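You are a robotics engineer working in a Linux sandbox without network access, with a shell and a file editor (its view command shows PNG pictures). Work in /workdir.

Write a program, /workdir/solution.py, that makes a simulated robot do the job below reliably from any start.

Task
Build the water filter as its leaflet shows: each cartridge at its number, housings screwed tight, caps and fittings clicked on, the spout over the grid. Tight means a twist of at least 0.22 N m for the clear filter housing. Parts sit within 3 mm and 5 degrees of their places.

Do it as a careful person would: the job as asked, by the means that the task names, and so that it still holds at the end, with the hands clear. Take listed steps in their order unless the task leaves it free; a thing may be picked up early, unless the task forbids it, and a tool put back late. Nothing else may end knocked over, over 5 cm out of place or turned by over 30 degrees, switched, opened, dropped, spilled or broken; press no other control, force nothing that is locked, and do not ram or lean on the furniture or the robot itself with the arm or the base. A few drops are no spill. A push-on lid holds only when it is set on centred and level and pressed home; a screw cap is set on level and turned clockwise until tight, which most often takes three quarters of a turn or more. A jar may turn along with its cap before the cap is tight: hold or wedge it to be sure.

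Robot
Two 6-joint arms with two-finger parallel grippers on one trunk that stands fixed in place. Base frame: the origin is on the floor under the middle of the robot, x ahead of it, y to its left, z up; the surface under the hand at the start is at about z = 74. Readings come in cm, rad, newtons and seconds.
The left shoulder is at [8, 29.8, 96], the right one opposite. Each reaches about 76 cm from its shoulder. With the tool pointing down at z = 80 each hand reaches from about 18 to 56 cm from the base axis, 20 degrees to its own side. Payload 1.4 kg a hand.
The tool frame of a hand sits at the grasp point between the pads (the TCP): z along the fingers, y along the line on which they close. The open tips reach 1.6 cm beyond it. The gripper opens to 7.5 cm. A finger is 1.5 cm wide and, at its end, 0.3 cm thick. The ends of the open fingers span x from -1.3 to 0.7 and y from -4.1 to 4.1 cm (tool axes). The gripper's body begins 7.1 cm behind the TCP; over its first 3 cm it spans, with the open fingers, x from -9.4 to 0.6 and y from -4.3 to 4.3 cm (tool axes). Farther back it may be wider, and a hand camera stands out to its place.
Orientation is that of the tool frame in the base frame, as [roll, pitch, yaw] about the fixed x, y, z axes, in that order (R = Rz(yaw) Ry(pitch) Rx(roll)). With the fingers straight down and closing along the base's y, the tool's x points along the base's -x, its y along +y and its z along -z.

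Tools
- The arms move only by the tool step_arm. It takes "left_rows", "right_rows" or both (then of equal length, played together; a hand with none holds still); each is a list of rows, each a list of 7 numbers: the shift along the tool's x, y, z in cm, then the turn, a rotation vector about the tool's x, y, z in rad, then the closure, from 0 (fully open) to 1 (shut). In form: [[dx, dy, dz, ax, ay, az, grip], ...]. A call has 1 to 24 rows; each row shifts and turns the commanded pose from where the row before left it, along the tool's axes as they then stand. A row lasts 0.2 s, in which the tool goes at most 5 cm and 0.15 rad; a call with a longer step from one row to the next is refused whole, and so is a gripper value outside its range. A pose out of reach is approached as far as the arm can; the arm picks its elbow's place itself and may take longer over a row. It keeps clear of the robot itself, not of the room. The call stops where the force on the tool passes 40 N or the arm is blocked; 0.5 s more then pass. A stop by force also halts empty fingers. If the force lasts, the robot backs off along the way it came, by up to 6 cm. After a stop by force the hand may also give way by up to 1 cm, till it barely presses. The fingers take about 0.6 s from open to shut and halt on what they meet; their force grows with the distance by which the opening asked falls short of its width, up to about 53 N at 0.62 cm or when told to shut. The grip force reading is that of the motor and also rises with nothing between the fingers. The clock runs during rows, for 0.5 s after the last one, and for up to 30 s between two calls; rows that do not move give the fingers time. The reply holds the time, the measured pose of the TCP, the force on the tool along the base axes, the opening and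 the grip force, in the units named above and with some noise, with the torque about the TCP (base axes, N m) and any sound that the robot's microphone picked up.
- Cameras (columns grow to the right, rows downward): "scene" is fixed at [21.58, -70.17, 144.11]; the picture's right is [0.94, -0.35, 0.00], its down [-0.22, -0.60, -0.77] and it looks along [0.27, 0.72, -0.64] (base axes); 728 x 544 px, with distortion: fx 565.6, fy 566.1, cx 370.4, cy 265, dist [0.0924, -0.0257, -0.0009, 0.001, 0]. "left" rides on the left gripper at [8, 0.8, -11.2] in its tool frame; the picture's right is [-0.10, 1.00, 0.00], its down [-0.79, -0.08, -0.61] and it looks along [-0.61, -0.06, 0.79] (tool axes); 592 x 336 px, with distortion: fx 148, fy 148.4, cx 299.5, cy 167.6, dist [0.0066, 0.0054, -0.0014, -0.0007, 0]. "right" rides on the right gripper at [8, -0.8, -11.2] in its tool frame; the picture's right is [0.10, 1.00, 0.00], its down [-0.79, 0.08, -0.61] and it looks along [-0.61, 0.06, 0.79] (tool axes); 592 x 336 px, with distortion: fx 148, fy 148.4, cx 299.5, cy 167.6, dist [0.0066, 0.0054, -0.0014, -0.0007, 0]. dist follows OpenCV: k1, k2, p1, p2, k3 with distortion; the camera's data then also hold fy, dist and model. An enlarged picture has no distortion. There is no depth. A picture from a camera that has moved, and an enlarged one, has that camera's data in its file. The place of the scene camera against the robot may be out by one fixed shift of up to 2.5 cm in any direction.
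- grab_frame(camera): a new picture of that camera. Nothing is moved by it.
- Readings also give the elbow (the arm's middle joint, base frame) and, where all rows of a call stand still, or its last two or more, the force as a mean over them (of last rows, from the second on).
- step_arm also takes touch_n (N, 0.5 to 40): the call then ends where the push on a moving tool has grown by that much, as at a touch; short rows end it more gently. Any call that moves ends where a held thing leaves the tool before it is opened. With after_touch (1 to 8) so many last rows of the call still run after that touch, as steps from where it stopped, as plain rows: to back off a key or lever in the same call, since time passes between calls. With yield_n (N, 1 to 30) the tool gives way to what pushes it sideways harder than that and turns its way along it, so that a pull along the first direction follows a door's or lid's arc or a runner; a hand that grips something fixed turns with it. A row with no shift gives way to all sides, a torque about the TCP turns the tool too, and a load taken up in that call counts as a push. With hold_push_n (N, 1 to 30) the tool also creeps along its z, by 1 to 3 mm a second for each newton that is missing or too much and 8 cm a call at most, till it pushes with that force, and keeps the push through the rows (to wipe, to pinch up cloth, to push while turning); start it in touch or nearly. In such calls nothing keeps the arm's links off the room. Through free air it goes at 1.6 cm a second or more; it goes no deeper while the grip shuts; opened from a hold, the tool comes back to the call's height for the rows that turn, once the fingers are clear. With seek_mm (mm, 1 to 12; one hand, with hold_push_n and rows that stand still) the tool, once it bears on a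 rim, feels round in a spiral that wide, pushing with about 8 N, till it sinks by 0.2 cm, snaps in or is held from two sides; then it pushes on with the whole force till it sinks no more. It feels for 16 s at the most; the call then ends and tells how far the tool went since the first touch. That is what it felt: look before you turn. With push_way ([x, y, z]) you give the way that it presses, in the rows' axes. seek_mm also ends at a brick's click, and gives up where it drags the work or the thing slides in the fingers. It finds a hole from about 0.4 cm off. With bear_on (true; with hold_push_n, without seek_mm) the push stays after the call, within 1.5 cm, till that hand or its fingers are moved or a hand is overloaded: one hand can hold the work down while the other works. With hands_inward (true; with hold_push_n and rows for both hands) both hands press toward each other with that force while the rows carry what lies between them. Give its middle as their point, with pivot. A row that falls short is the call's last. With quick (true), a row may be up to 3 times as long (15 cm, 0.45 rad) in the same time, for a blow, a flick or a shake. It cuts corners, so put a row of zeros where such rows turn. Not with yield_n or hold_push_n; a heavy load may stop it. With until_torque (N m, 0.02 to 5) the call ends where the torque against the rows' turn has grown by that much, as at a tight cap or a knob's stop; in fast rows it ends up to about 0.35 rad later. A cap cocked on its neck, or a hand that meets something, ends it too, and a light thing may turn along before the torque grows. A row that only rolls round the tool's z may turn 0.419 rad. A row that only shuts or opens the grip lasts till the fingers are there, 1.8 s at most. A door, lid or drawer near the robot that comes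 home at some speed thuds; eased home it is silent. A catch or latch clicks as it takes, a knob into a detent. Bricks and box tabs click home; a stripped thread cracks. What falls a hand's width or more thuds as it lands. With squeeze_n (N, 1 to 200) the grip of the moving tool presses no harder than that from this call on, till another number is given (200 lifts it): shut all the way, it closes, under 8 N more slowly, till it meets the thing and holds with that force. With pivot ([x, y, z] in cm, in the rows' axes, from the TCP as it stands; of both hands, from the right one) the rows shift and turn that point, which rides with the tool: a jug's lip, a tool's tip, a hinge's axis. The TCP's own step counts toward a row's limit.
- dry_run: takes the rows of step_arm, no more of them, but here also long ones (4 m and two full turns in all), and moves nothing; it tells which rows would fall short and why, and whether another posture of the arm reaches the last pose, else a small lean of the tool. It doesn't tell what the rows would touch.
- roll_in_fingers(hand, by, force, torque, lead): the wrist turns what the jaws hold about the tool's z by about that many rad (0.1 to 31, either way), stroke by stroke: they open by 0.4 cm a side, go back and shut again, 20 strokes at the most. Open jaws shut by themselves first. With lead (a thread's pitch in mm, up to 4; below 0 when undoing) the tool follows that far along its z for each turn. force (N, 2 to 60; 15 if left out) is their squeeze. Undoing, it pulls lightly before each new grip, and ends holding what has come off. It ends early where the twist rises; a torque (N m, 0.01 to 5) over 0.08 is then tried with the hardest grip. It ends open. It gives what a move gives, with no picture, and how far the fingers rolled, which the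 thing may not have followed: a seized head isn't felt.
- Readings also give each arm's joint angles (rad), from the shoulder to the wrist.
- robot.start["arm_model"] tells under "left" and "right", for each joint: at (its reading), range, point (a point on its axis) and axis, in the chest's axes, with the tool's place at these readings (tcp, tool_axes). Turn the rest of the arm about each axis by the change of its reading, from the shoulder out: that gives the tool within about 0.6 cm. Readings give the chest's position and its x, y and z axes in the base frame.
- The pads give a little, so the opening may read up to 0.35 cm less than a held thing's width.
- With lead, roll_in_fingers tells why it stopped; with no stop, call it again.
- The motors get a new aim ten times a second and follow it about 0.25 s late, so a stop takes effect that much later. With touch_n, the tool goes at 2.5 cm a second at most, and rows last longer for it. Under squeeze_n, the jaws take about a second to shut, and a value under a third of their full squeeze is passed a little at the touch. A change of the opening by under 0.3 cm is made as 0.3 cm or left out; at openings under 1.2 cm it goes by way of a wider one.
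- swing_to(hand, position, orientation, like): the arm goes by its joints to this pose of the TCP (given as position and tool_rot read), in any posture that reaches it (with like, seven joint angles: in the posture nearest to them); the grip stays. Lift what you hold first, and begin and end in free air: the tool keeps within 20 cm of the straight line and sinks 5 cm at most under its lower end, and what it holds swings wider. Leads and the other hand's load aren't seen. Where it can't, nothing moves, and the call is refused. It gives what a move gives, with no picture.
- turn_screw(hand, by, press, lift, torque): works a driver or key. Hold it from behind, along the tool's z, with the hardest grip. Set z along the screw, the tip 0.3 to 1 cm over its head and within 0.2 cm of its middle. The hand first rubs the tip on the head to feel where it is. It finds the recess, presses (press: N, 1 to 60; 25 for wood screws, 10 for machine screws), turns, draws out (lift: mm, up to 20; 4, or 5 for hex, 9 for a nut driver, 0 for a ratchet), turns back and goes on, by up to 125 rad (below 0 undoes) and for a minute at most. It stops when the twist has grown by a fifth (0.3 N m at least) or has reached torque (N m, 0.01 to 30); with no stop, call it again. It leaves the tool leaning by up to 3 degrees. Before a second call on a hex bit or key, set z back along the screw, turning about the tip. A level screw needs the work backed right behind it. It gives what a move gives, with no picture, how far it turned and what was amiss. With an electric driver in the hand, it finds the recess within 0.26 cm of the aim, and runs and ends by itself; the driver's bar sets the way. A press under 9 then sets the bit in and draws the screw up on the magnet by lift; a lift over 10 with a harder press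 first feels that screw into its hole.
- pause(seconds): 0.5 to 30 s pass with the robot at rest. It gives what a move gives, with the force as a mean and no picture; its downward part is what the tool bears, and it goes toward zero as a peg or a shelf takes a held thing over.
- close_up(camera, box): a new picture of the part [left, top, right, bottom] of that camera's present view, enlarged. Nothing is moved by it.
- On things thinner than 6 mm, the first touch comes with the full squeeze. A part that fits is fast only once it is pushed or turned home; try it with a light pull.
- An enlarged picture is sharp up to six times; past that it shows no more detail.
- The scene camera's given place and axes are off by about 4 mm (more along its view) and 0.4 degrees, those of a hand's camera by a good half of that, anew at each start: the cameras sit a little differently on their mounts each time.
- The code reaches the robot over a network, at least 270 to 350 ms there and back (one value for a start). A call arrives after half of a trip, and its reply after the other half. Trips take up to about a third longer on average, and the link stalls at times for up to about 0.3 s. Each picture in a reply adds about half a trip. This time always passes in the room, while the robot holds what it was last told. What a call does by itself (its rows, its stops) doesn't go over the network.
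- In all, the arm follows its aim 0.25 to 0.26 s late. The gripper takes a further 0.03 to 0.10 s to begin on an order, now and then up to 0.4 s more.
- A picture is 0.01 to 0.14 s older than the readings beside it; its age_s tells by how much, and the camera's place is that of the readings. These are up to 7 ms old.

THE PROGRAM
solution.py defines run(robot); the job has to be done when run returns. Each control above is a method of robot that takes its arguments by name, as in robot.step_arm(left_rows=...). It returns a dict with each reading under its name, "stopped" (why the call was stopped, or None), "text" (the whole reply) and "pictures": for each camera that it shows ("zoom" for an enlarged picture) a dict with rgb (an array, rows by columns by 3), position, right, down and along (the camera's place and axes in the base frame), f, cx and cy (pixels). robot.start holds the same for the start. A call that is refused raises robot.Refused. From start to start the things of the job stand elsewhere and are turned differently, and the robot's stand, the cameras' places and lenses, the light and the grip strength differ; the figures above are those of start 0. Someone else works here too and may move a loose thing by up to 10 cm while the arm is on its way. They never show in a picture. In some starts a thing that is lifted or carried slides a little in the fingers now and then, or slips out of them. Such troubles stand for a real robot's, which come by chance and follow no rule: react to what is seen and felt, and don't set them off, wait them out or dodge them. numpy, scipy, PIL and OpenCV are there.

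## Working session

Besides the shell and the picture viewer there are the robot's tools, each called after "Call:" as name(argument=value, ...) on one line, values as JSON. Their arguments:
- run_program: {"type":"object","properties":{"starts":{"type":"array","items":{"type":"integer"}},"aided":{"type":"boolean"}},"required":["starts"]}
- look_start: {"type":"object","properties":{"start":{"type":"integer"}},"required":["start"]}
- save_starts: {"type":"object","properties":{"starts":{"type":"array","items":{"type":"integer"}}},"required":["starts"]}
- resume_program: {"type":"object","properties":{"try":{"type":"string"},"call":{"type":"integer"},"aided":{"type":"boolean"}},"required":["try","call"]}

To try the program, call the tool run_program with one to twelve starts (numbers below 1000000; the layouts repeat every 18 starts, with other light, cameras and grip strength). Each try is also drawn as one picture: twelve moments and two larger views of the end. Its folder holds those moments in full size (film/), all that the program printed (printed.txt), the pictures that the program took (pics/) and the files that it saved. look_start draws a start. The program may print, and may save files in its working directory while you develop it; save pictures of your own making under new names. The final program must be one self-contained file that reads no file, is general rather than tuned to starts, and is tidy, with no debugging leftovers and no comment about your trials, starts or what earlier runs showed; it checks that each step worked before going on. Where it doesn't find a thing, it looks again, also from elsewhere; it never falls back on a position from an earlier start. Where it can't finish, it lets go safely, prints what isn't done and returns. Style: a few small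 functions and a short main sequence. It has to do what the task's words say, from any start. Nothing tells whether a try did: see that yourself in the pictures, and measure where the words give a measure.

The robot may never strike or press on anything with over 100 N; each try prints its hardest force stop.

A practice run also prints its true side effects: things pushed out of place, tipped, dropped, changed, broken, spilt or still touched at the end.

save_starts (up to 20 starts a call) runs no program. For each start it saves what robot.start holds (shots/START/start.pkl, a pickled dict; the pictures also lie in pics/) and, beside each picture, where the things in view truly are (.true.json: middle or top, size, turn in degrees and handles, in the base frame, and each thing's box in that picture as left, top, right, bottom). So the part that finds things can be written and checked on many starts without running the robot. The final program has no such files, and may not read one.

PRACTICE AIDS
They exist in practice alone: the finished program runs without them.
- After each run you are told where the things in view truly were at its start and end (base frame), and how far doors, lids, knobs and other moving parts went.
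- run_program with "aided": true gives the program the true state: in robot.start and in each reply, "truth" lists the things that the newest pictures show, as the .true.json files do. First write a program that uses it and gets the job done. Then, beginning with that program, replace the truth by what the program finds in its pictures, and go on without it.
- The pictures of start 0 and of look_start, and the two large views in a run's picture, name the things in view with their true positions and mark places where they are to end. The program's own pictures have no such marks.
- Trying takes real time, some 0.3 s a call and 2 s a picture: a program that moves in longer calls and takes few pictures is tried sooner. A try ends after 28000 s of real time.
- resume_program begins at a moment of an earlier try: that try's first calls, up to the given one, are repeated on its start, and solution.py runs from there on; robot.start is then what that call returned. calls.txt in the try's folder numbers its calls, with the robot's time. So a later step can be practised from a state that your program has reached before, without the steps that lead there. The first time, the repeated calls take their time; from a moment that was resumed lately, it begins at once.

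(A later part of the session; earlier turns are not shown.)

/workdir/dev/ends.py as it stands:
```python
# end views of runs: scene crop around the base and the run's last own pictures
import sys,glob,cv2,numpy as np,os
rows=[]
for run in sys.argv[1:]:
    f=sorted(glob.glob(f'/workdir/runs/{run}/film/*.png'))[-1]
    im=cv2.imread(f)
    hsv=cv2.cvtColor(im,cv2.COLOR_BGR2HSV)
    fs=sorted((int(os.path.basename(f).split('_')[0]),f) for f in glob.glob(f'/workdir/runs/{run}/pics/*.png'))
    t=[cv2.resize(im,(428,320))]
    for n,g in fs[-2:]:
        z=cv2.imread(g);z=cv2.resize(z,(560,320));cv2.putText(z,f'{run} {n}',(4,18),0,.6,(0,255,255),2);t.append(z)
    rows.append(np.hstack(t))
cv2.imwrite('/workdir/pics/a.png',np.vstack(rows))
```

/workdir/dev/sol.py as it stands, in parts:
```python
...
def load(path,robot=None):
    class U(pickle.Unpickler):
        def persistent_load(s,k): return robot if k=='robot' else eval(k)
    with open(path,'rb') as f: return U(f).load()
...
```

```bash
cd /workdir; cat src/l_main.py; sed -n 150,175p runs/046_start122/calls.txt
```

```text
# ---------------------------------------------------------------- the sequence

def leeway_at(attempt):
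    """How much of the margins round the gripper an attempt may use up."""
    return attempt / 10


def choose_part(bench, step, attempt):
    """The loose part to use for a step, seen from close by."""
    seat, ghosts = (bench.base.frame @ step.seat)[:3, 3], []
    for _ in range(4):
        parts = [part for part in bench.loose if part.shape is step.kind]
        parts.sort(key=lambda part: norm(part.frame[:3, 3] - seat))
        part = parts[0 if norm(parts[0].frame[:3, 3] - seat) < 6 else attempt % len(parts)]
        maybe_on = attempt > 0 and step.fastening in ('click', 'screw')
        if (maybe_on and inspect_seat(bench, part, step)) or part.sure or inspect(bench, part):
            return part
        bench.take_stock(ghosts)
        ghosts.append(part)
    raise Setback('it is not found')


def gets_walled_in(bench, part, built):
    """Whether these bodies would make a part much harder to take."""
    bodies = bench.obstacles(part)
    return any(taking_costs(bench.arms, part, bodies + built, leeway).min()
               > taking_costs(bench.arms, part, bodies, leeway).min() + 3 for leeway in (0, .6))


def make_room(bench, step, attempt):
    """Moves away the parts for a step that the steps before it would wall in."""
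    built = [Body(done.kind, bench.base.frame @ done.seat) for done in STEPS[:STEPS.index(step)]
             if done.kind is not step.kind]
    if step.kind is ELBOW:  # small and grey, it is easily mistaken from afar
        choose_part(bench, step, 0)
    for part in bench.loose:
        if part.shape is step.kind and gets_walled_in(bench, part, built):
            say('  room', part.shape.name, attempt)  # dev
            if not (part.sure or inspect(bench, part)):
                raise Setback('it is not seen from close by')
            carry(bench, part, step, leeway_at(attempt), built)


def fit_part(bench, step, attempt):
    """Brings a part to its seat, makes it fast and checks it."""
    part = choose_part(bench, step, attempt)
    for _ in range(5):
        if bench.arm.part or (step.fastening and is_seated(bench, part, step)):
            break
        if not (part.sure or inspect(bench, part)):
            raise Setback('it is not where it was left')
        carry(bench, part, step, leeway_at(attempt))
    else:
        raise Setback('it does not get to its seat')
    for _ in range(4):
        if step.fastening:
            {'tamp': tamp, 'click': click, 'screw': screw}[step.fastening](bench, part, step, leeway_at(attempt))
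        else:
            let_go(bench.arm)
        if check(bench, part, step):
            return bench.attach(part, step.seat)
        if not (step.fastening and is_seated(bench, part, step)):
            break
    raise Setback('it does not sit right')


def recover(bench, step):
    """Gets the hand empty and clear after a setback; what lies on the table then has to be looked at anew."""
    arm, part = bench.arm, bench.arm.part
    arm.mishaps.append(arm.goal)
    arm.update_part()
    if part and arm.opening < max(arm.width - .6, arm.width / 2):
        arm.part, part.sure = None, False
    if arm.part and (step.kind is RING or not is_seated(bench, part, step)):
        with suppress(Setback):
            put_down(bench, arm.origin)
    with suppress(Setback):
        let_go(arm)
    with suppress(Setback):
        bench.move(arm.parked)
        bench.track_base()
    for part in bench.loose:
        part.sure = part.sure and over_base(bench.base.frame, [part.frame[:3, 3]])[0]


def persist(bench, step, work):
    """Does the work for a step, trying again after setbacks; tells whether it is done."""
    for arm in bench.arms:
        arm.mishaps = []
    for attempt in range(7):
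        checkpoint(bench, step, attempt, work)  # dev
        try:
            work(bench, step, attempt)
            return True
        except (Setback, bench.arm.robot.Refused) as trouble:
            print(f'{step.kind.name}: {trouble}')
            say('!! SETBACK', trouble, 'c', bench.arm.robot.n)  # dev
            recover(bench, step)
    return False


def run(robot):
    robot = Logged(robot)  # dev
    bench, left = Bench(robot), list(STEPS)
    try:
        bench.set_up() if not resumed(bench, left) else 0  # dev
        # final: bench.set_up()
        for step in left:
            persist(bench, step, make_room)
        while left and persist(bench, left[0], fit_part):
            left.pop(0)
        bench.move(bench.arm.parked)
    except (Setback, robot.Refused) as trouble:
        print(trouble)
    print('Not done: ' + ', '.join(step.kind.name for step in left) if left else 'The water filter is built.')
150 334.3 s close_up
151 338.6 s step_arm
152 343.2 s step_arm
153 343.5 s close_up
154 346.4 s step_arm
155 347.7 s step_arm
156 349.1 s step_arm
157 350.4 s step_arm
158 352.9 s step_arm
159 358.0 s step_arm
160 358.4 s close_up
161 359.0 s close_up
162 364.9 s step_arm
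163 365.2 s close_up
164 369.2 s step_arm
165 369.5 s close_up
166 374.7 s step_arm
167 375.1 s close_up
168 379.1 s step_arm
169 379.4 s close_up
170 383.8 s step_arm
171 387.9 s step_arm
172 388.2 s close_up
173 391.1 s step_arm
174 392.5 s step_arm
175 393.8 s step_arm
```

```bash
cd /workdir; cat src/j_bench.py; grep -n "did not get there" src/*
```

```text
# ---------------------------------------------------------------- knowing where things are

# Pairs of a rise and a spread: how a part may be off its pose.
UNMOVED = 0, doubt(pose(), (.08, .08, .2), (.02, .02, .05))
UPRIGHT = 0, doubt(pose(), (.05, .05, .3), (.004, .004, .05))
HANGING = .85, doubt(pose(), (.12, .12, .2), (.2, .2, .05))


class Part(Body):
    """A loose thing; sure tells whether it has been seen from close by where it is now."""
    sure = False


class Bench:
    """The arms and cameras, the base with all that is built onto it, and the loose things."""

    def __init__(self, robot):
        self.arms, self.scene = [Arm(robot, 'left'), Arm(robot, 'right')], SceneCamera(robot)
        self.arm, self.base, self.table, self.loose, self.stock = self.arms[0], None, None, [], list(STOCK)

    def set_up(self):
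        """Calibrates the arms and the scene camera on the base, and finds all loose things."""
        self.table = calibrate(self.arms)
        self.base = Body(BASE, self.table)
        for arm in self.arms:
            arm.parked = min(map(arm.aside, (.6, .9, 1.2, 1.5)), key=lambda tool: self.shade(arm, tool))
            arm.follow([arm.solve(arm.parked)])
        seen = find_base(self.scene, SCENE_VIEW, self.base, 2, self.limbs())
        if seen is not None:
            self.scene.camera = self.base.frame @ inv(seen) @ self.scene.camera
        self.take_stock()

    @property
    def snapped(self):
        return any(arm.snapped for arm in self.arms)

    @property
    def onlookers(self):
        """The scene camera and the idle hand's."""
        return [self.scene, *(arm for arm in self.arms if arm is not self.arm)]

    def shade(self, arm, tool):
        """The share of the base that an arm at this pose hides from the scene camera."""
        points, eye = apply(self.base.frame, BASE.skin), self.scene.camera[:3, 3]
        return np.any([body.hides(points, eye, 1.5) for body in arm.limbs(arm.solve(tool))], 0).mean()

    def limbs(self, without=None):
        return [body for arm in self.arms if arm is not without for body in (*arm.hand()[:2], *arm.limbs(arm.joints))]

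    def bodies(self, without=None):
        return [self.base, *(part for part in self.loose if part is not without)]

    def obstacles(self, without=None):
        return [*self.bodies(without), Body(SURROUNDINGS, self.table)]

    def use(self, arm):
        """Makes this the working arm; the other one gets out of its way."""
        if arm is not self.arm:
            self.move(self.arm.parked)
        self.arm = arm

    def move(self, tool, speed=1.):
        travel(self.arm, tool, self.obstacles(self.arm.part), speed)

    def take_stock(self, ghosts=()):
        """Finds all loose things in pictures of the whole table; ghosts are things that were not really there."""
        views = []
        for arm in sorted(self.arms, key=lambda arm: arm is not self.arm):
            self.use(arm)
            for x, y in ((6, -6), (-14, -6), (-14, 12), (8, 14), (10, 30), (-2, 40), (-16, 32)):
                self.move(arm.overlook(*self.table[:2, 3] + (x, y * arm.side) + RANDOM.uniform(-2, 2, 2)))
                views.append(arm.picture(TABLE_VIEW))
        self.loose = list(map(Part, self.stock, find_all(self.stock, views, self.base, ghosts)))

    def track_base(self):
        """Notices when the base has been moved, by the scene camera or else by the working hand's."""
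        seen = find_base(self.scene, SCENE_VIEW, self.base, 10, self.limbs() + self.loose)
        if seen is None:
            self.move(self.arm.overlook(*self.base.frame[:2, 3]))
            seen = find_base(self.arm, WIDER_VIEW, self.base, 10, self.loose)
        if seen is not None and abs(seen[2, 3] - self.base.frame[2, 3]) < 2:
            self.move_base(level(seen, TABLE + BASE_HEIGHT))

    def move_base(self, seen, point=(0, 0, 0)):
        """Gives the base a new pose, levelled about a point; the loose parts that stand on it go along."""
        frame = level(seen, 0)
        frame = pose(point - apply(frame @ inv(seen), [point])[0]) @ frame
        for part in self.loose:
            if part is not self.arm.part and over_base(self.base.frame, [part.frame[:3, 3]]):
                part.frame = frame @ inv(self.base.frame) @ part.frame
        self.base.frame = frame

    def attach(self, part, seat):
        """Makes a finished part a piece of the base's shape."""
        local = seat if len(part.shape.twins) > 2 else level(inv(self.base.frame) @ part.frame, seat[2, 3])
        solids = [Solid('steel', GRID.points)] if part.shape is GRID else part.shape.solids
        self.base.shape = Shape(*self.base.shape.solids, *(solid.moved(local) for solid in solids))
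        self.loose.remove(part)
        self.stock.remove(part.shape)


def inspect(bench, part):
    """Finds a part near where it was last seen, from two close views; tells whether it is there."""
    bench.use(min(bench.arms, key=lambda arm: abs(part.middle[1] - 30 * arm.side) - 8 * (arm is bench.arm)))
    for _ in range(2):
        views, middle = [], part.middle
        for tool in viewpoints(bench.arm, middle, part.shape.radius, bench.obstacles(part), 2):
            bench.move(tool)
            views.append(bench.arm.zoom(apply(part.frame, part.shape.skin), 2.5))
        fit = find(part.shape, views, bench.bodies(part), middle[:2], part.shape.radius + 2.5)
        trace('inspect', fit, views, part.shape, part.frame)  # dev
        part.sure = fit.support > .3 and fit.overlap > .25
        if part.sure:
            part.frame = right_way_round(part.shape, views, fit.frame) if part.shape in (CAP, KNOB) else fit.frame
        if norm(part.middle - middle) < 2:
            break
    return part.sure


def refine(arm, views, part, shift, *likely):
    """Corrects the pose of a part that is in the arm's fingers, or else stands off its pose by about this shift.

    likely: pairs of a rise and a spread to be tried first; a later one has to fit clearly better.
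    """
    wobble, fits = part.shape.wobble, []
    shifts, turns = (shift, shift, min(shift, .2) + 3 * wobble), (wobble, wobble, .04)
    spread = (doubt(inv(part.frame) @ arm.tool, .15, .05) if arm.part else
              doubt(inv(part.frame) @ pose(part.middle), shifts, turns))
    for rise, spread in (*likely, (0, spread), (0, 3 * spread)):
        fits.append(locate(views, part.shape, raised(part.frame, rise), spread))
        if fits[-1].support > .65:
            break
    fit = next(fit for fit in fits if fit.worth >= .8 * max(fit.worth for fit in fits))
    trace(f'part{fits.index(fit)}/{len(fits)}', fit, views, part.shape, part.frame)  # dev
    part.sure = fit.support > .35
    if not part.sure:
        raise Setback('it is not seen where it should be')
    part.frame = fit.frame
    arm.update_load()


def glance(bench, part):
    """Corrects the pose of a part that is in or near the hand, by that hand's camera."""
    arm = bench.arm
    arm.update_part()
    refine(arm, [arm.zoom(apply(part.frame, part.shape.skin), 1.5, bench.bodies(part))], part, .35)


def sight(bench, camera, part, margin=0):
    """A view of a part near the base, and the pose in which that camera shows the base, or None."""
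    base, foot = bench.base, part.frame[:3, 3]
    blockers = bench.bodies(part)[1:] + bench.limbs(camera)
    around = block(9, 9, -np.clip(foot[2] - base.frame[2, 3], 0, 5), 0, foot)
    views = [camera.zoom(np.vstack([apply(part.frame, part.shape.skin), around]), margin, blockers)]
    if camera is bench.arm:
        with suppress(Setback):
            views.append(camera.zoom(apply(base.frame, base.shape.skin), 0, blockers))
    among = [view.among([part]) for view in views]
    for shift in (.35, 1.2):
        spread = doubt(inv(base.frame) @ pose(foot), shift, (.006, .006, shift / 20))
        fit = locate(among, base.shape, base.frame, spread)
        if fit.support < .7:
            fit = locate(among, base.shape, fit.frame, spread * .2 / shift)
        trace(f'base by {camera.name}', fit, among, base.shape, base.frame)  # dev
        if fit.support > .48 and fit.found > 100:
            return views[0].among([Body(base.shape, fit.frame)]), fit.frame
    return views[0].among([base]), None


def views_by(bench, cameras, part, base, margin=0):
    """Views of a part by those of these cameras that see it, each placed so that it shows the base at this pose."""
    for camera in cameras:
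        wide = camera.view(camera.lens, bench.bodies(part) + bench.limbs(camera))
        if len(wide.outline(part.shape, part.frame)[0]) >= 15:
            view, seen = sight(bench, camera, part, margin)
            if seen is not None:
                view.camera, view.blockers[-1].frame = base @ inv(seen) @ view.camera, base
                yield view


def look_at_base(bench, part):
    """Corrects the base's pose near a part, as the working arm has to take it; gives the view and what it showed."""
    view, seen = sight(bench, bench.arm, part)
    if seen is not None:
        bench.move_base(seen, part.frame[:3, 3])
    return view, seen


def observe(bench, part, *likely):
    """Corrects the poses of the base and of a part near it, as the working arm has to take them.

    While a load is high over the base, that may be out of every camera's sight; it then keeps its pose.
    """
    arm = bench.arm
    arm.update_part()
    view, seen = look_at_base(bench, part)
    if seen is not None:
        others = views_by(bench, bench.onlookers, part, seen)
        return refine(arm, [view, *islice(others, 1 + (part.shape is SPOUT))], part, .15, *likely)
    views = list(views_by(bench, bench.onlookers, part, bench.base.frame))
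    high = (part.frame - bench.base.frame)[2, 3] > 8
    if not (arm.part and (views or high)):
        raise Setback('the base is not seen where it should be')
    refine(arm, [view], part, .15)
    if views:
        fit = locate(views, part.shape, part.frame, doubt(inv(part.frame) @ pose(part.middle), (.6, .6, .25), .005))
        trace('part by others', fit, views, part.shape, part.frame)  # dev
        if fit.support > .3:
            bench.move_base(pose((part.frame - fit.frame)[:3, 3]) @ bench.base.frame)
        elif not high:
            raise Setback('it is not seen over the base')


def inspect_seat(bench, part, step):
    """Looks from all round whether a part stands on its seat, in whatever turn; if so, corrects its pose."""
    kind, base, last, views = part.shape, bench.base.frame, part.frame, []
    part.frame = level(last, 0)
    part.frame[:, 3] = raised(base @ step.seat, step.proud / 4)[:, 3]
    middle = part.frame[:3, 3] + kind.middle[2] * UP
    try:
        for tool in viewpoints(bench.arm, middle, kind.radius, bench.obstacles(part), 2):
            bench.move(tool)
            views += views_by(bench, [bench.arm], part, base, kind.radius / 2)
        views += views_by(bench, bench.onlookers, part, base, kind.radius / 2)
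        frames = part.frame @ spin('z', circle(120 if kind in SWIVELS else 1))
    finally:
        part.frame = last
    spread = doubt(pose(), (.08, .08, step.proud / 3), (.02, .02, .03))
    rough = sorted((Fit(views, kind, frame, frame, spread, [4]) for frame in frames), key=lambda fit: fit.worth)
    fit = max((locate(views, kind, fit.frame, spread) for fit in rough[-4:]), key=lambda fit: fit.worth)
    trace('seat', fit, views, kind, frames[0]); say('   seat turn', len(views), np.degrees(log(inv(base) @ fit.frame)[5]), 'was', np.degrees(log(inv(base) @ last)[5]), (inv(base @ step.seat) @ fit.frame)[:3, 3] * 10)  # dev
    if fit.support > .42 and len(views) > 1:
        part.frame, part.sure = fit.frame, True
        return True
    return False


def misturn(bench, part, step):
    """The turn about the upright that would set a part its proper way."""
    turns = inv(level(part.frame, 0)) @ bench.base.frame @ step.kind.twins
    return min(log(turns)[:, 5], key=abs) * (len(turns) < 3)


def misfit(bench, part, step):
    """How far a part is from its seat: sideways, in the height of its foot, by its lean and by its turn."""
    local = inv(bench.base.frame @ step.seat) @ part.frame
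    lean = np.arccos(min(local[2, 2], 1))
    return norm(local[:2, 3]), abs(local[2, 3]) + lean * step.kind.high[0], lean, abs(misturn(bench, part, step))


def is_seated(bench, part, step):
    """Whether a part is down on its seat, though maybe not yet fast."""
    return np.less(misfit(bench, part, step)[:2], (.4, 1.15 * step.proud)).all()


def check(bench, part, step):
    """Looks at a part that should be on its seat; tells whether it is."""
    part.frame = level(part.frame, 0)
    part.frame[:, 3] = (bench.base.frame @ step.seat)[:, 3]
    observe(bench, part, UPRIGHT, *[HANGING] * (step.kind is RING))
    say('  misfit', np.array(misfit(bench, part, step)) * (10, 10, 57.3, 57.3))  # dev
    return np.less(misfit(bench, part, step), (.28, step.within, .075, .06)).all()
src/h_planning.py:84:        raise Setback('the arm did not get there')
```

```bash
cd /workdir; cat src/h_planning.py
```

```text
# ---------------------------------------------------------------- keeping clear

def gripper_balls():
    """Balls that fill the gripper: centre, radius with a margin, and the side of the finger that each rides on."""
    balls = [(x, y, -8.6, 1.5, 0) for x in (-7.9, -5.6, -3.2, -.9) for y in (-3.1, -1, 1, 3.1)]
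    balls += [(-4.4, 0, -12, 3.2, 0), (-4.4, 0, -15.5, 4, 0), (-4.4, 0, -19.5, 4.5, 0),
              (1.5, 0, -13, 1.4, 0), (5, 0, -13, 1.4, 0), (8.6, .5, -12, 2, 0), (8.6, -.5, -12, 2, 0)]
    for z in (1.4, .7, -.1, -1, -2, -3.1, -4.3, -5.6):
        back, thick = (np.interp(-z, -FINGER_SECTIONS[:, 0], FINGER_SECTIONS[:, i]) for i in (1, 2))
        balls += [(x, side * thick / 2, z, thick / 2, side) for side in (-1, 1)
                  for x in np.linspace(back + thick / 2, .63 - thick / 2, 3 if z > -.5 else 5)]
    balls = np.array(balls)
    return balls[:, :3], balls[:, 3] + .03 * norm(balls[:, :3] - (0, 0, 1.4), axis=1), balls[:, 4]


BALLS, BALL_RADII, BALL_SIDES = gripper_balls()
WRIST_BALLS = [(0, 0, 0), (7.4, 0, 4), (7.4, 0, 7)]  # in the frame of the fourth link, whose motor stands out far
SLACK = 1.3  # by how much the fingers open wider than the thing between them
RING_DIP = .45  # how much deeper the fingers go round a ring, so that their tips may rest on what it lies on


def gaps(points, radii, bodies, floor=TABLE):
    """For each set of balls, its distance from the table and the bodies, up to 3 cm."""
    flat, radii = points.reshape(-1, 3), np.broadcast_to(radii, points.shape[:-1]).ravel()
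    gap = np.minimum(flat[:, 2] - floor - radii, 3)
    for body in bodies:
        corners = apply(body.frame, body.shape.skin)
        near = np.flatnonzero(flat[:, 2] - radii < corners[:, 2].max() + 3.5)
        near = near[norm(flat[near] - body.middle, axis=1) - radii[near] < body.shape.radius + 3]
        gap[near] = np.minimum(gap[near], body.shape.distance(apply(inv(body.frame), flat[near])) - radii[near])
    return gap.reshape(points.shape[:-1]).min(-1)


def clearance(tools, openings, bodies, floor=TABLE):
    """The gripper's distance from the table and the bodies at these poses."""
    balls = BALLS + np.multiply.outer(np.multiply.outer(openings, BALL_SIDES / 2), (0, 1, 0))
    return gaps(apply(tools, balls), BALL_RADII, bodies, floor)


def freedom(arm, tools, openings, bodies):
    """The clearance, counting the wrist too, and the trunk, which the arm keeps off by its own readings."""
    joints = arm.solve(tools)
    wrist = apply(pose(arm.shift) @ links(arm.side, joints)[3], WRIST_BALLS)
    return np.min([clearance(tools, openings, bodies), gaps(wrist, 3.3, bodies),
                   clearance(forward(arm.side, joints - arm.offsets), openings, [TRUNK], -np.inf)], 0)


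def backed(tools, distance=4):
    """The poses from which the open fingers come to these: up and back."""
    return pose(distance * unit(UP - tools[..., :3, 2])) @ tools


def route(arm, tool, back, rise):
    """A path in joint angles to a pose: back along the fingers, up, over and down."""
    ends, low = np.array([arm.tool @ pose(-back * UP), tool]), LOW + arm.offsets + .06
    tops = arm.solve(raised(ends, ends[:, 2, 3].max() + rise - ends[:, 2, 3]))
    tops += np.outer(np.maximum(low[2] - tops[:, 2], 0), (0, -.5, 1, -.5, 0, 0))
    corners = [arm.joints, arm.solve(ends[0]), *np.clip(tops, low, HIGH + arm.offsets - .06), arm.solve(tool)]
    return np.vstack([np.linspace(a, b, 13)[1:] for a, b in zip(corners, corners[1:])])


def shortfall(arm, path, bodies):
    """By how much the hand and its load come too near to the bodies on a path; near its ends they may come nearer."""
    tools = arm.place(path)
    gap = freedom(arm, tools, arm.opening, bodies)
    if arm.part:
        gap = np.minimum(gap, gaps(apply(tools @ arm.load, arm.part.shape.skin), .3, bodies))
    needed = np.min([gap[end] + .15 * norm((tools - tools[end])[:, :3, 3], axis=1) for end in (0, -1)], 0)
    return max((np.minimum(needed - .3, 2.5) - gap).max(), 0)


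def travel(arm, tool, bodies, speed=1.):
    """Moves to a pose by the lowest route that is clear of the bodies, or else by the clearest."""
    options = []
    for back, rise in product([0] if arm.part else [0, 3, 6], (0, 3, 6, 10, 14, 19, 25)):
        path = route(arm, tool, back, rise)
        options.append((shortfall(arm, path, bodies), path))
        if options[-1][0] == 0:
            break
    path = min(options, key=lambda option: option[0])[1]
    say('   tight route', len(options), np.array([min(o[0] for o in options[:7]), min(o[0] for o in options)]), 'c', arm.robot.n) if options[min(len(options), 7) - 1][0] > 0 else 0  # dev
    path[:-1] = ndimage.uniform_filter1d(path, 3, 0, mode='nearest')[:-1]
    if arm.follow(path, speed) or arm.miss(tool) > 3:
        raise Setback('the arm did not get there')


def viewpoints(arm, point, radius, bodies, count):
    """Tool poses from which the camera has a free, close view of a ball round a point, from ways far apart."""
    ways = unit(RANDOM.normal(size=(3000, 3)) * (1, 1, .3) + 1.2 * UP)
    eyes = point + ways * RANDOM.uniform(21, 32, (len(ways), 1))
    turns = np.cross(UP, -ways)
    turns = unit(turns) * np.arccos(-ways[:, 2:])
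    cameras = pose(eyes, turns) @ spin('z', RANDOM.uniform(-PI, PI, len(ways))) @ spin('x', -.45)
    tools = cameras @ inv(arm.mount)
    clear = norm(tools[:, :3, 3] - point, axis=1) > radius + 5
    good = np.flatnonzero((arm.room(arm.solve(tools)) > .1) & (ways[:, 2] > .55) & clear)
    good = good[freedom(arm, tools[good], FULL_OPENING, bodies) > 2.5]
    hidden = np.any([body.hides(eyes[good], point + 1.5 * UP, .5) for body in bodies], 0)
    chosen, last = [], arm.joints
    while len(chosen) < count and len(good):
        apart = np.min([np.ones(len(good))] + [norm(ways[good] - ways[i], axis=1) for i in chosen], 0)
        cost = .5 * norm(arm.solve(tools[good]) - last, axis=1) + 3 * hidden + norm(eyes[good] - point, axis=1) / 20
        chosen.append(good[(cost - 4 * np.minimum(apart, .7)).argmin()])
        last = arm.solve(tools[chosen[-1]])
    return tools[chosen]


# ---------------------------------------------------------------- choosing grasps

def tool_costs(arm, tools, widths, bodies, lift, among=True, leeway=0.):
    """How awkward these tool poses are for taking or leaving a thing; infinite where they can't be used.

    among: which of them to rate; leeway: how much of the margins round the gripper may be used up.
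    """
    costs = np.full(tools.shape[:-2], np.inf)
    index = np.flatnonzero(np.broadcast_to(among, costs.shape))
    tools, widths = tools.reshape(-1, 4, 4)[index], np.broadcast_to(widths, costs.shape).flat[index]
    openings = np.minimum(widths + SLACK, FULL_OPENING)
    joints, stops = arm.solve(tools), (tools, backed(tools), raised(tools, lift))
    room = np.min([arm.room(arm.solve(stop)) for stop in stops], 0)
    gap = np.where(room > .04 - leeway / 10, 3., -9.)
    gap[gap > 0] = clearance(tools[gap > 0], openings[gap > 0], [])
    for stop, opening in zip((*stops, tools), (openings, openings, openings, widths)):
        open_yet = gap > -leeway
        if open_yet.any():
            gap[open_yet] = np.minimum(gap[open_yet], freedom(arm, stop[open_yet], opening[open_yet], bodies))
    awkward = (3 * np.maximum(1 - gap / .7, 0) ** 2 + 3 * np.maximum(1 - room / .35, 0) ** 2
               + (1 + tools[:, 2, 2]) + abs(tools[:, 2, 1]) + abs(joints[:, 5]) / 5
               + norm(tools[:, :2, 3] - (6, 30 * arm.side), axis=1) / 30 + 5 * np.maximum(1 - joints[:, 2], 0)
               + sum(1.5 * (norm((tools - tool)[:, :3, :3], axis=(1, 2)) < .4) for tool in arm.mishaps))
    costs.flat[index] = np.where(gap > -leeway, awkward, np.inf)
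    return costs


@cache
class Grasps:
    """The ways to hold a kind of thing: the tool's pose in its frame, the width held and a cost."""

    def __init__(self, kind):
        tilts = np.radians(np.arange(-175, 176, 7))
        rows = [(pinch @ spin('y', PI + tilt) @ pose(-depth * UP), width, cost + .3 * depth)
                for pinch, width, cost in PINCHES[kind] for tilt in tilts for depth in (1.1, .4)[:1 + (width > .6)]]
        frames, widths, costs = map(np.array, zip(*rows))
        self.kind, self.itself = kind, [Body(kind, pose())]
        palm = gaps(apply(frames, BALLS[BALL_SIDES == 0]), BALL_RADII[BALL_SIDES == 0], self.itself, -np.inf)
        fits = (clearance(frames, widths + 1, self.itself, -np.inf) > .2) & (palm > 1)
        self.frames, self.widths, self.costs = frames[fits], widths[fits], costs[fits]

    def rate(self, arms, frames, bodies, lift, among=(True, True), leeway=0.):
        """The costs of the grasps on the thing at these poses, by arm, pose and grasp."""
        tools = frames[:, None] @ self.frames
        costs = np.array([tool_costs(arm, tools, self.widths, bodies, lift, only, leeway)
                          for arm, only in zip(arms, among)])
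        at, index = np.nonzero(np.isfinite(costs).any(0))
        for way in (2, 4):
            coming = inv(frames)[at] @ backed(tools[at, index], way)
            snags = clearance(coming, self.widths[index] + SLACK, self.itself, -np.inf) < .1
            costs[:, at[snags], index[snags]] = np.inf
        return costs


class Hold:
    """How a thing is to be held: by which arm, with the tool at which pose in its frame, and across what width."""

    def __init__(self, arm, grasps, turn, index):
        self.arm, self.width = arm, grasps.widths[index]
        self.grasp = raised(grasps.kind.twins[turn] @ grasps.frames[index], -RING_DIP * (grasps.kind is RING))


def cheapest(costs):
    if not np.isfinite(costs.min()):
        raise Setback('there is no way to hold it')
    return np.unravel_index(costs.argmin(), costs.shape)


def plan_turn(arms, part, angle, bodies, leeway):
    """A hold from above on an upright part, and how much of a turn about its axis can be made in that hold."""
    grasps, costs = Grasps(part.shape), [np.zeros(2)]
    angles = np.linspace(0, angle, int(abs(angle) / .26) + 2)
    for frame in part.frame @ spin('z', angles):
        costs.append(grasps.rate(arms, frame @ part.shape.twins, bodies, 0, np.isfinite(costs[-1]), leeway))
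    costs = np.maximum.accumulate(costs[1:])[1:] + grasps.costs + 4 * (1 + grasps.frames[:, 2, 2])
    length, arm, turn, index = cheapest((costs.T + 2 * len(costs) / np.arange(1, len(angles))).T)
    say('  turn', arms[arm].name, np.degrees(angles[length + 1]), 'of', np.degrees(angle), 'cost', costs[length, arm, turn, index], 'lean', np.degrees(np.arccos(-grasps.frames[index][2, 2])), grasps.frames[index][2, 3])  # dev
    return Hold(arms[arm], grasps, turn, index), angles[length + 1]


def taking_costs(arms, part, bodies, leeway=0.):
    """The costs of the grasps on a loose part, by arm, turn and grasp; one that seems sunk is set on the table."""
    grasps, sunk = Grasps(part.shape), TABLE - apply(part.frame, part.shape.points)[:, 2].min()
    frames = raised(part.frame, sunk * (sunk > -.6)) @ part.shape.twins
    return grasps.rate(arms, frames, bodies, 3, leeway=leeway) + grasps.costs


def plan_carry(arms, part, goals, lift, bodies, later, table, leeway):
    """The first hold of the cheapest way to take a part to one of its goals, and the station to leave it at, if any.

    With bodies that come later, it has to wait at a station that is clear of those.
    """
    grasps, twins = Grasps(part.shape), part.shape.twins
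    taking, bodies = taking_costs(arms, part, bodies, leeway), [*bodies, *later]
    first, last = taking.min(1), grasps.rate(arms, goals, bodies, lift, leeway=leeway).min(1)
    direct = last[None] + (np.inf if later else 0)
    ends, totals, rated = [None], first + direct, []
    for among, enough in ((np.isfinite(first) | np.isfinite(last), 9), ((True, True), 21)):
        if totals.min() < enough:
            break
        ends += stations(part.shape, table, bodies)
        rated += [grasps.rate(arms, frame @ twins, bodies, 3, among).min(1) for frame in ends[len(totals):]]
        costs, onward = np.array(rated), np.full(len(rated), np.inf)
        for _ in range(3):
            holding = np.minimum(last, (costs + onward[:, None, None]).min(0)) + grasps.costs
            onward = 2 + (costs + holding).min((1, 2))
        totals = first + np.vstack([direct, costs + onward[:, None, None]])
    end, arm, index = cheapest(totals)
    say('  plan', arms[arm].name, totals.min(), first[arm, index], 'station' if end else '', 'lean', *(np.degrees(np.arccos(np.clip(-(f @ grasps.frames[index])[2, 2], -1, 1))).round() for f in (part.frame, ends[end] if end else goals[0])), 'w', grasps.widths[index])  # dev
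    return Hold(arms[arm], grasps, taking[arm, :, index].argmin(), index), ends[end]
```

```bash
cd /workdir; cat > dev/calls.py <<'EOF'
# calls of a final run with picture numbers: python dev/calls.py run firstpic lastpic
import sys,glob,os,json
run=sys.argv[1];a,b=int(sys.argv[2]),int(sys.argv[3])
fs=sorted(int(os.path.basename(f).split('_')[0]) for f in glob.glob(f'/workdir/runs/{run}/pics/*_zoom.png'))
it=iter(fs);on=False;last=0
for l in open(f'/workdir/runs/{run}/calls.txt'):
    w=l.split();t=float(w[1]);extra=''
    if w[3]=='close_up':
        n=next(it);extra=f"pic {n} {json.load(open(glob.glob(f'/workdir/runs/{run}/pics/*{n}_zoom.json')[0]))['position']}"
        if n>=a:on=True
        if n>b:break
    if on:print(w[0],f'{t-last:.1f}',w[3],extra)
    last=t
EOF
python dev/calls.py 046_start122 162 178; echo; python dev/calls.py 046_start122 281 296; echo; python dev/calls.py 046_start122 1226 1236;  echo; python dev/calls.py 046_start120 1181 1191
```

```text
134 0.3 close_up pic 162 [54.61, -35.51, 84.99]
135 3.1 step_arm 
136 1.2 step_arm 
137 1.3 step_arm 
138 2.1 step_arm 
139 2.2 step_arm 
140 0.3 close_up pic 169 [33.68, -5.57, 96.51]
141 2.5 step_arm 
142 1.3 step_arm 
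143 2.5 step_arm 
144 4.7 step_arm 
145 0.3 close_up pic 175 [30.07, 81.12, 140.16]
146 0.7 close_up pic 176 [30.07, 81.12, 140.16]
147 5.8 step_arm 
148 0.3 close_up pic 178 [48.05, -38.55, 92.53]
149 4.0 step_arm 

243 0.4 close_up pic 281 [48.22, -29.91, 88.45]
244 2.8 step_arm 
245 1.2 step_arm 
246 1.2 step_arm 
247 1.5 step_arm 
248 2.2 step_arm 
249 0.3 close_up pic 288 [30.07, 81.12, 140.16]
250 3.2 step_arm 
251 1.2 step_arm 
252 2.6 step_arm 
253 4.8 step_arm 
254 0.4 close_up pic 293 [38.19, 3.61, 79.12]
255 0.6 close_up pic 294 [30.07, 81.12, 140.16]
256 5.8 step_arm 
257 0.3 close_up pic 296 [44.56, -24.81, 97.9]
258 3.8 step_arm 

1159 0.4 close_up pic 1226 [40.48, -33.17, 91.36]
1160 2.7 step_arm 
1161 1.3 step_arm 
1162 2.4 step_arm 
1163 0.3 close_up pic 1230 [40.17, -32.25, 90.53]
1164 2.7 step_arm 
1165 1.2 step_arm 
1166 2.4 step_arm 
1167 4.6 step_arm 
1168 0.4 close_up pic 1235 [30.07, 81.12, 140.16]
1169 0.6 close_up pic 1236 [30.07, 81.12, 140.16]
1170 5.1 step_arm 
1171 3.8 step_arm 

1117 0.4 close_up pic 1181 [33.17, -25.58, 94.27]
1118 2.8 step_arm 
1119 1.2 step_arm 
1120 2.3 step_arm 
1121 0.3 close_up pic 1185 [33.04, -26.61, 93.01]
1122 2.6 step_arm 
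1123 1.3 step_arm 
1124 2.5 step_arm 
1125 5.1 step_arm 
1126 0.3 close_up pic 1190 [7.07, -12.78, 213.93]
1127 0.6 close_up pic 1191 [7.07, -12.78, 213.93]
1128 5.0 step_arm 
1129 3.4 step_arm 
```

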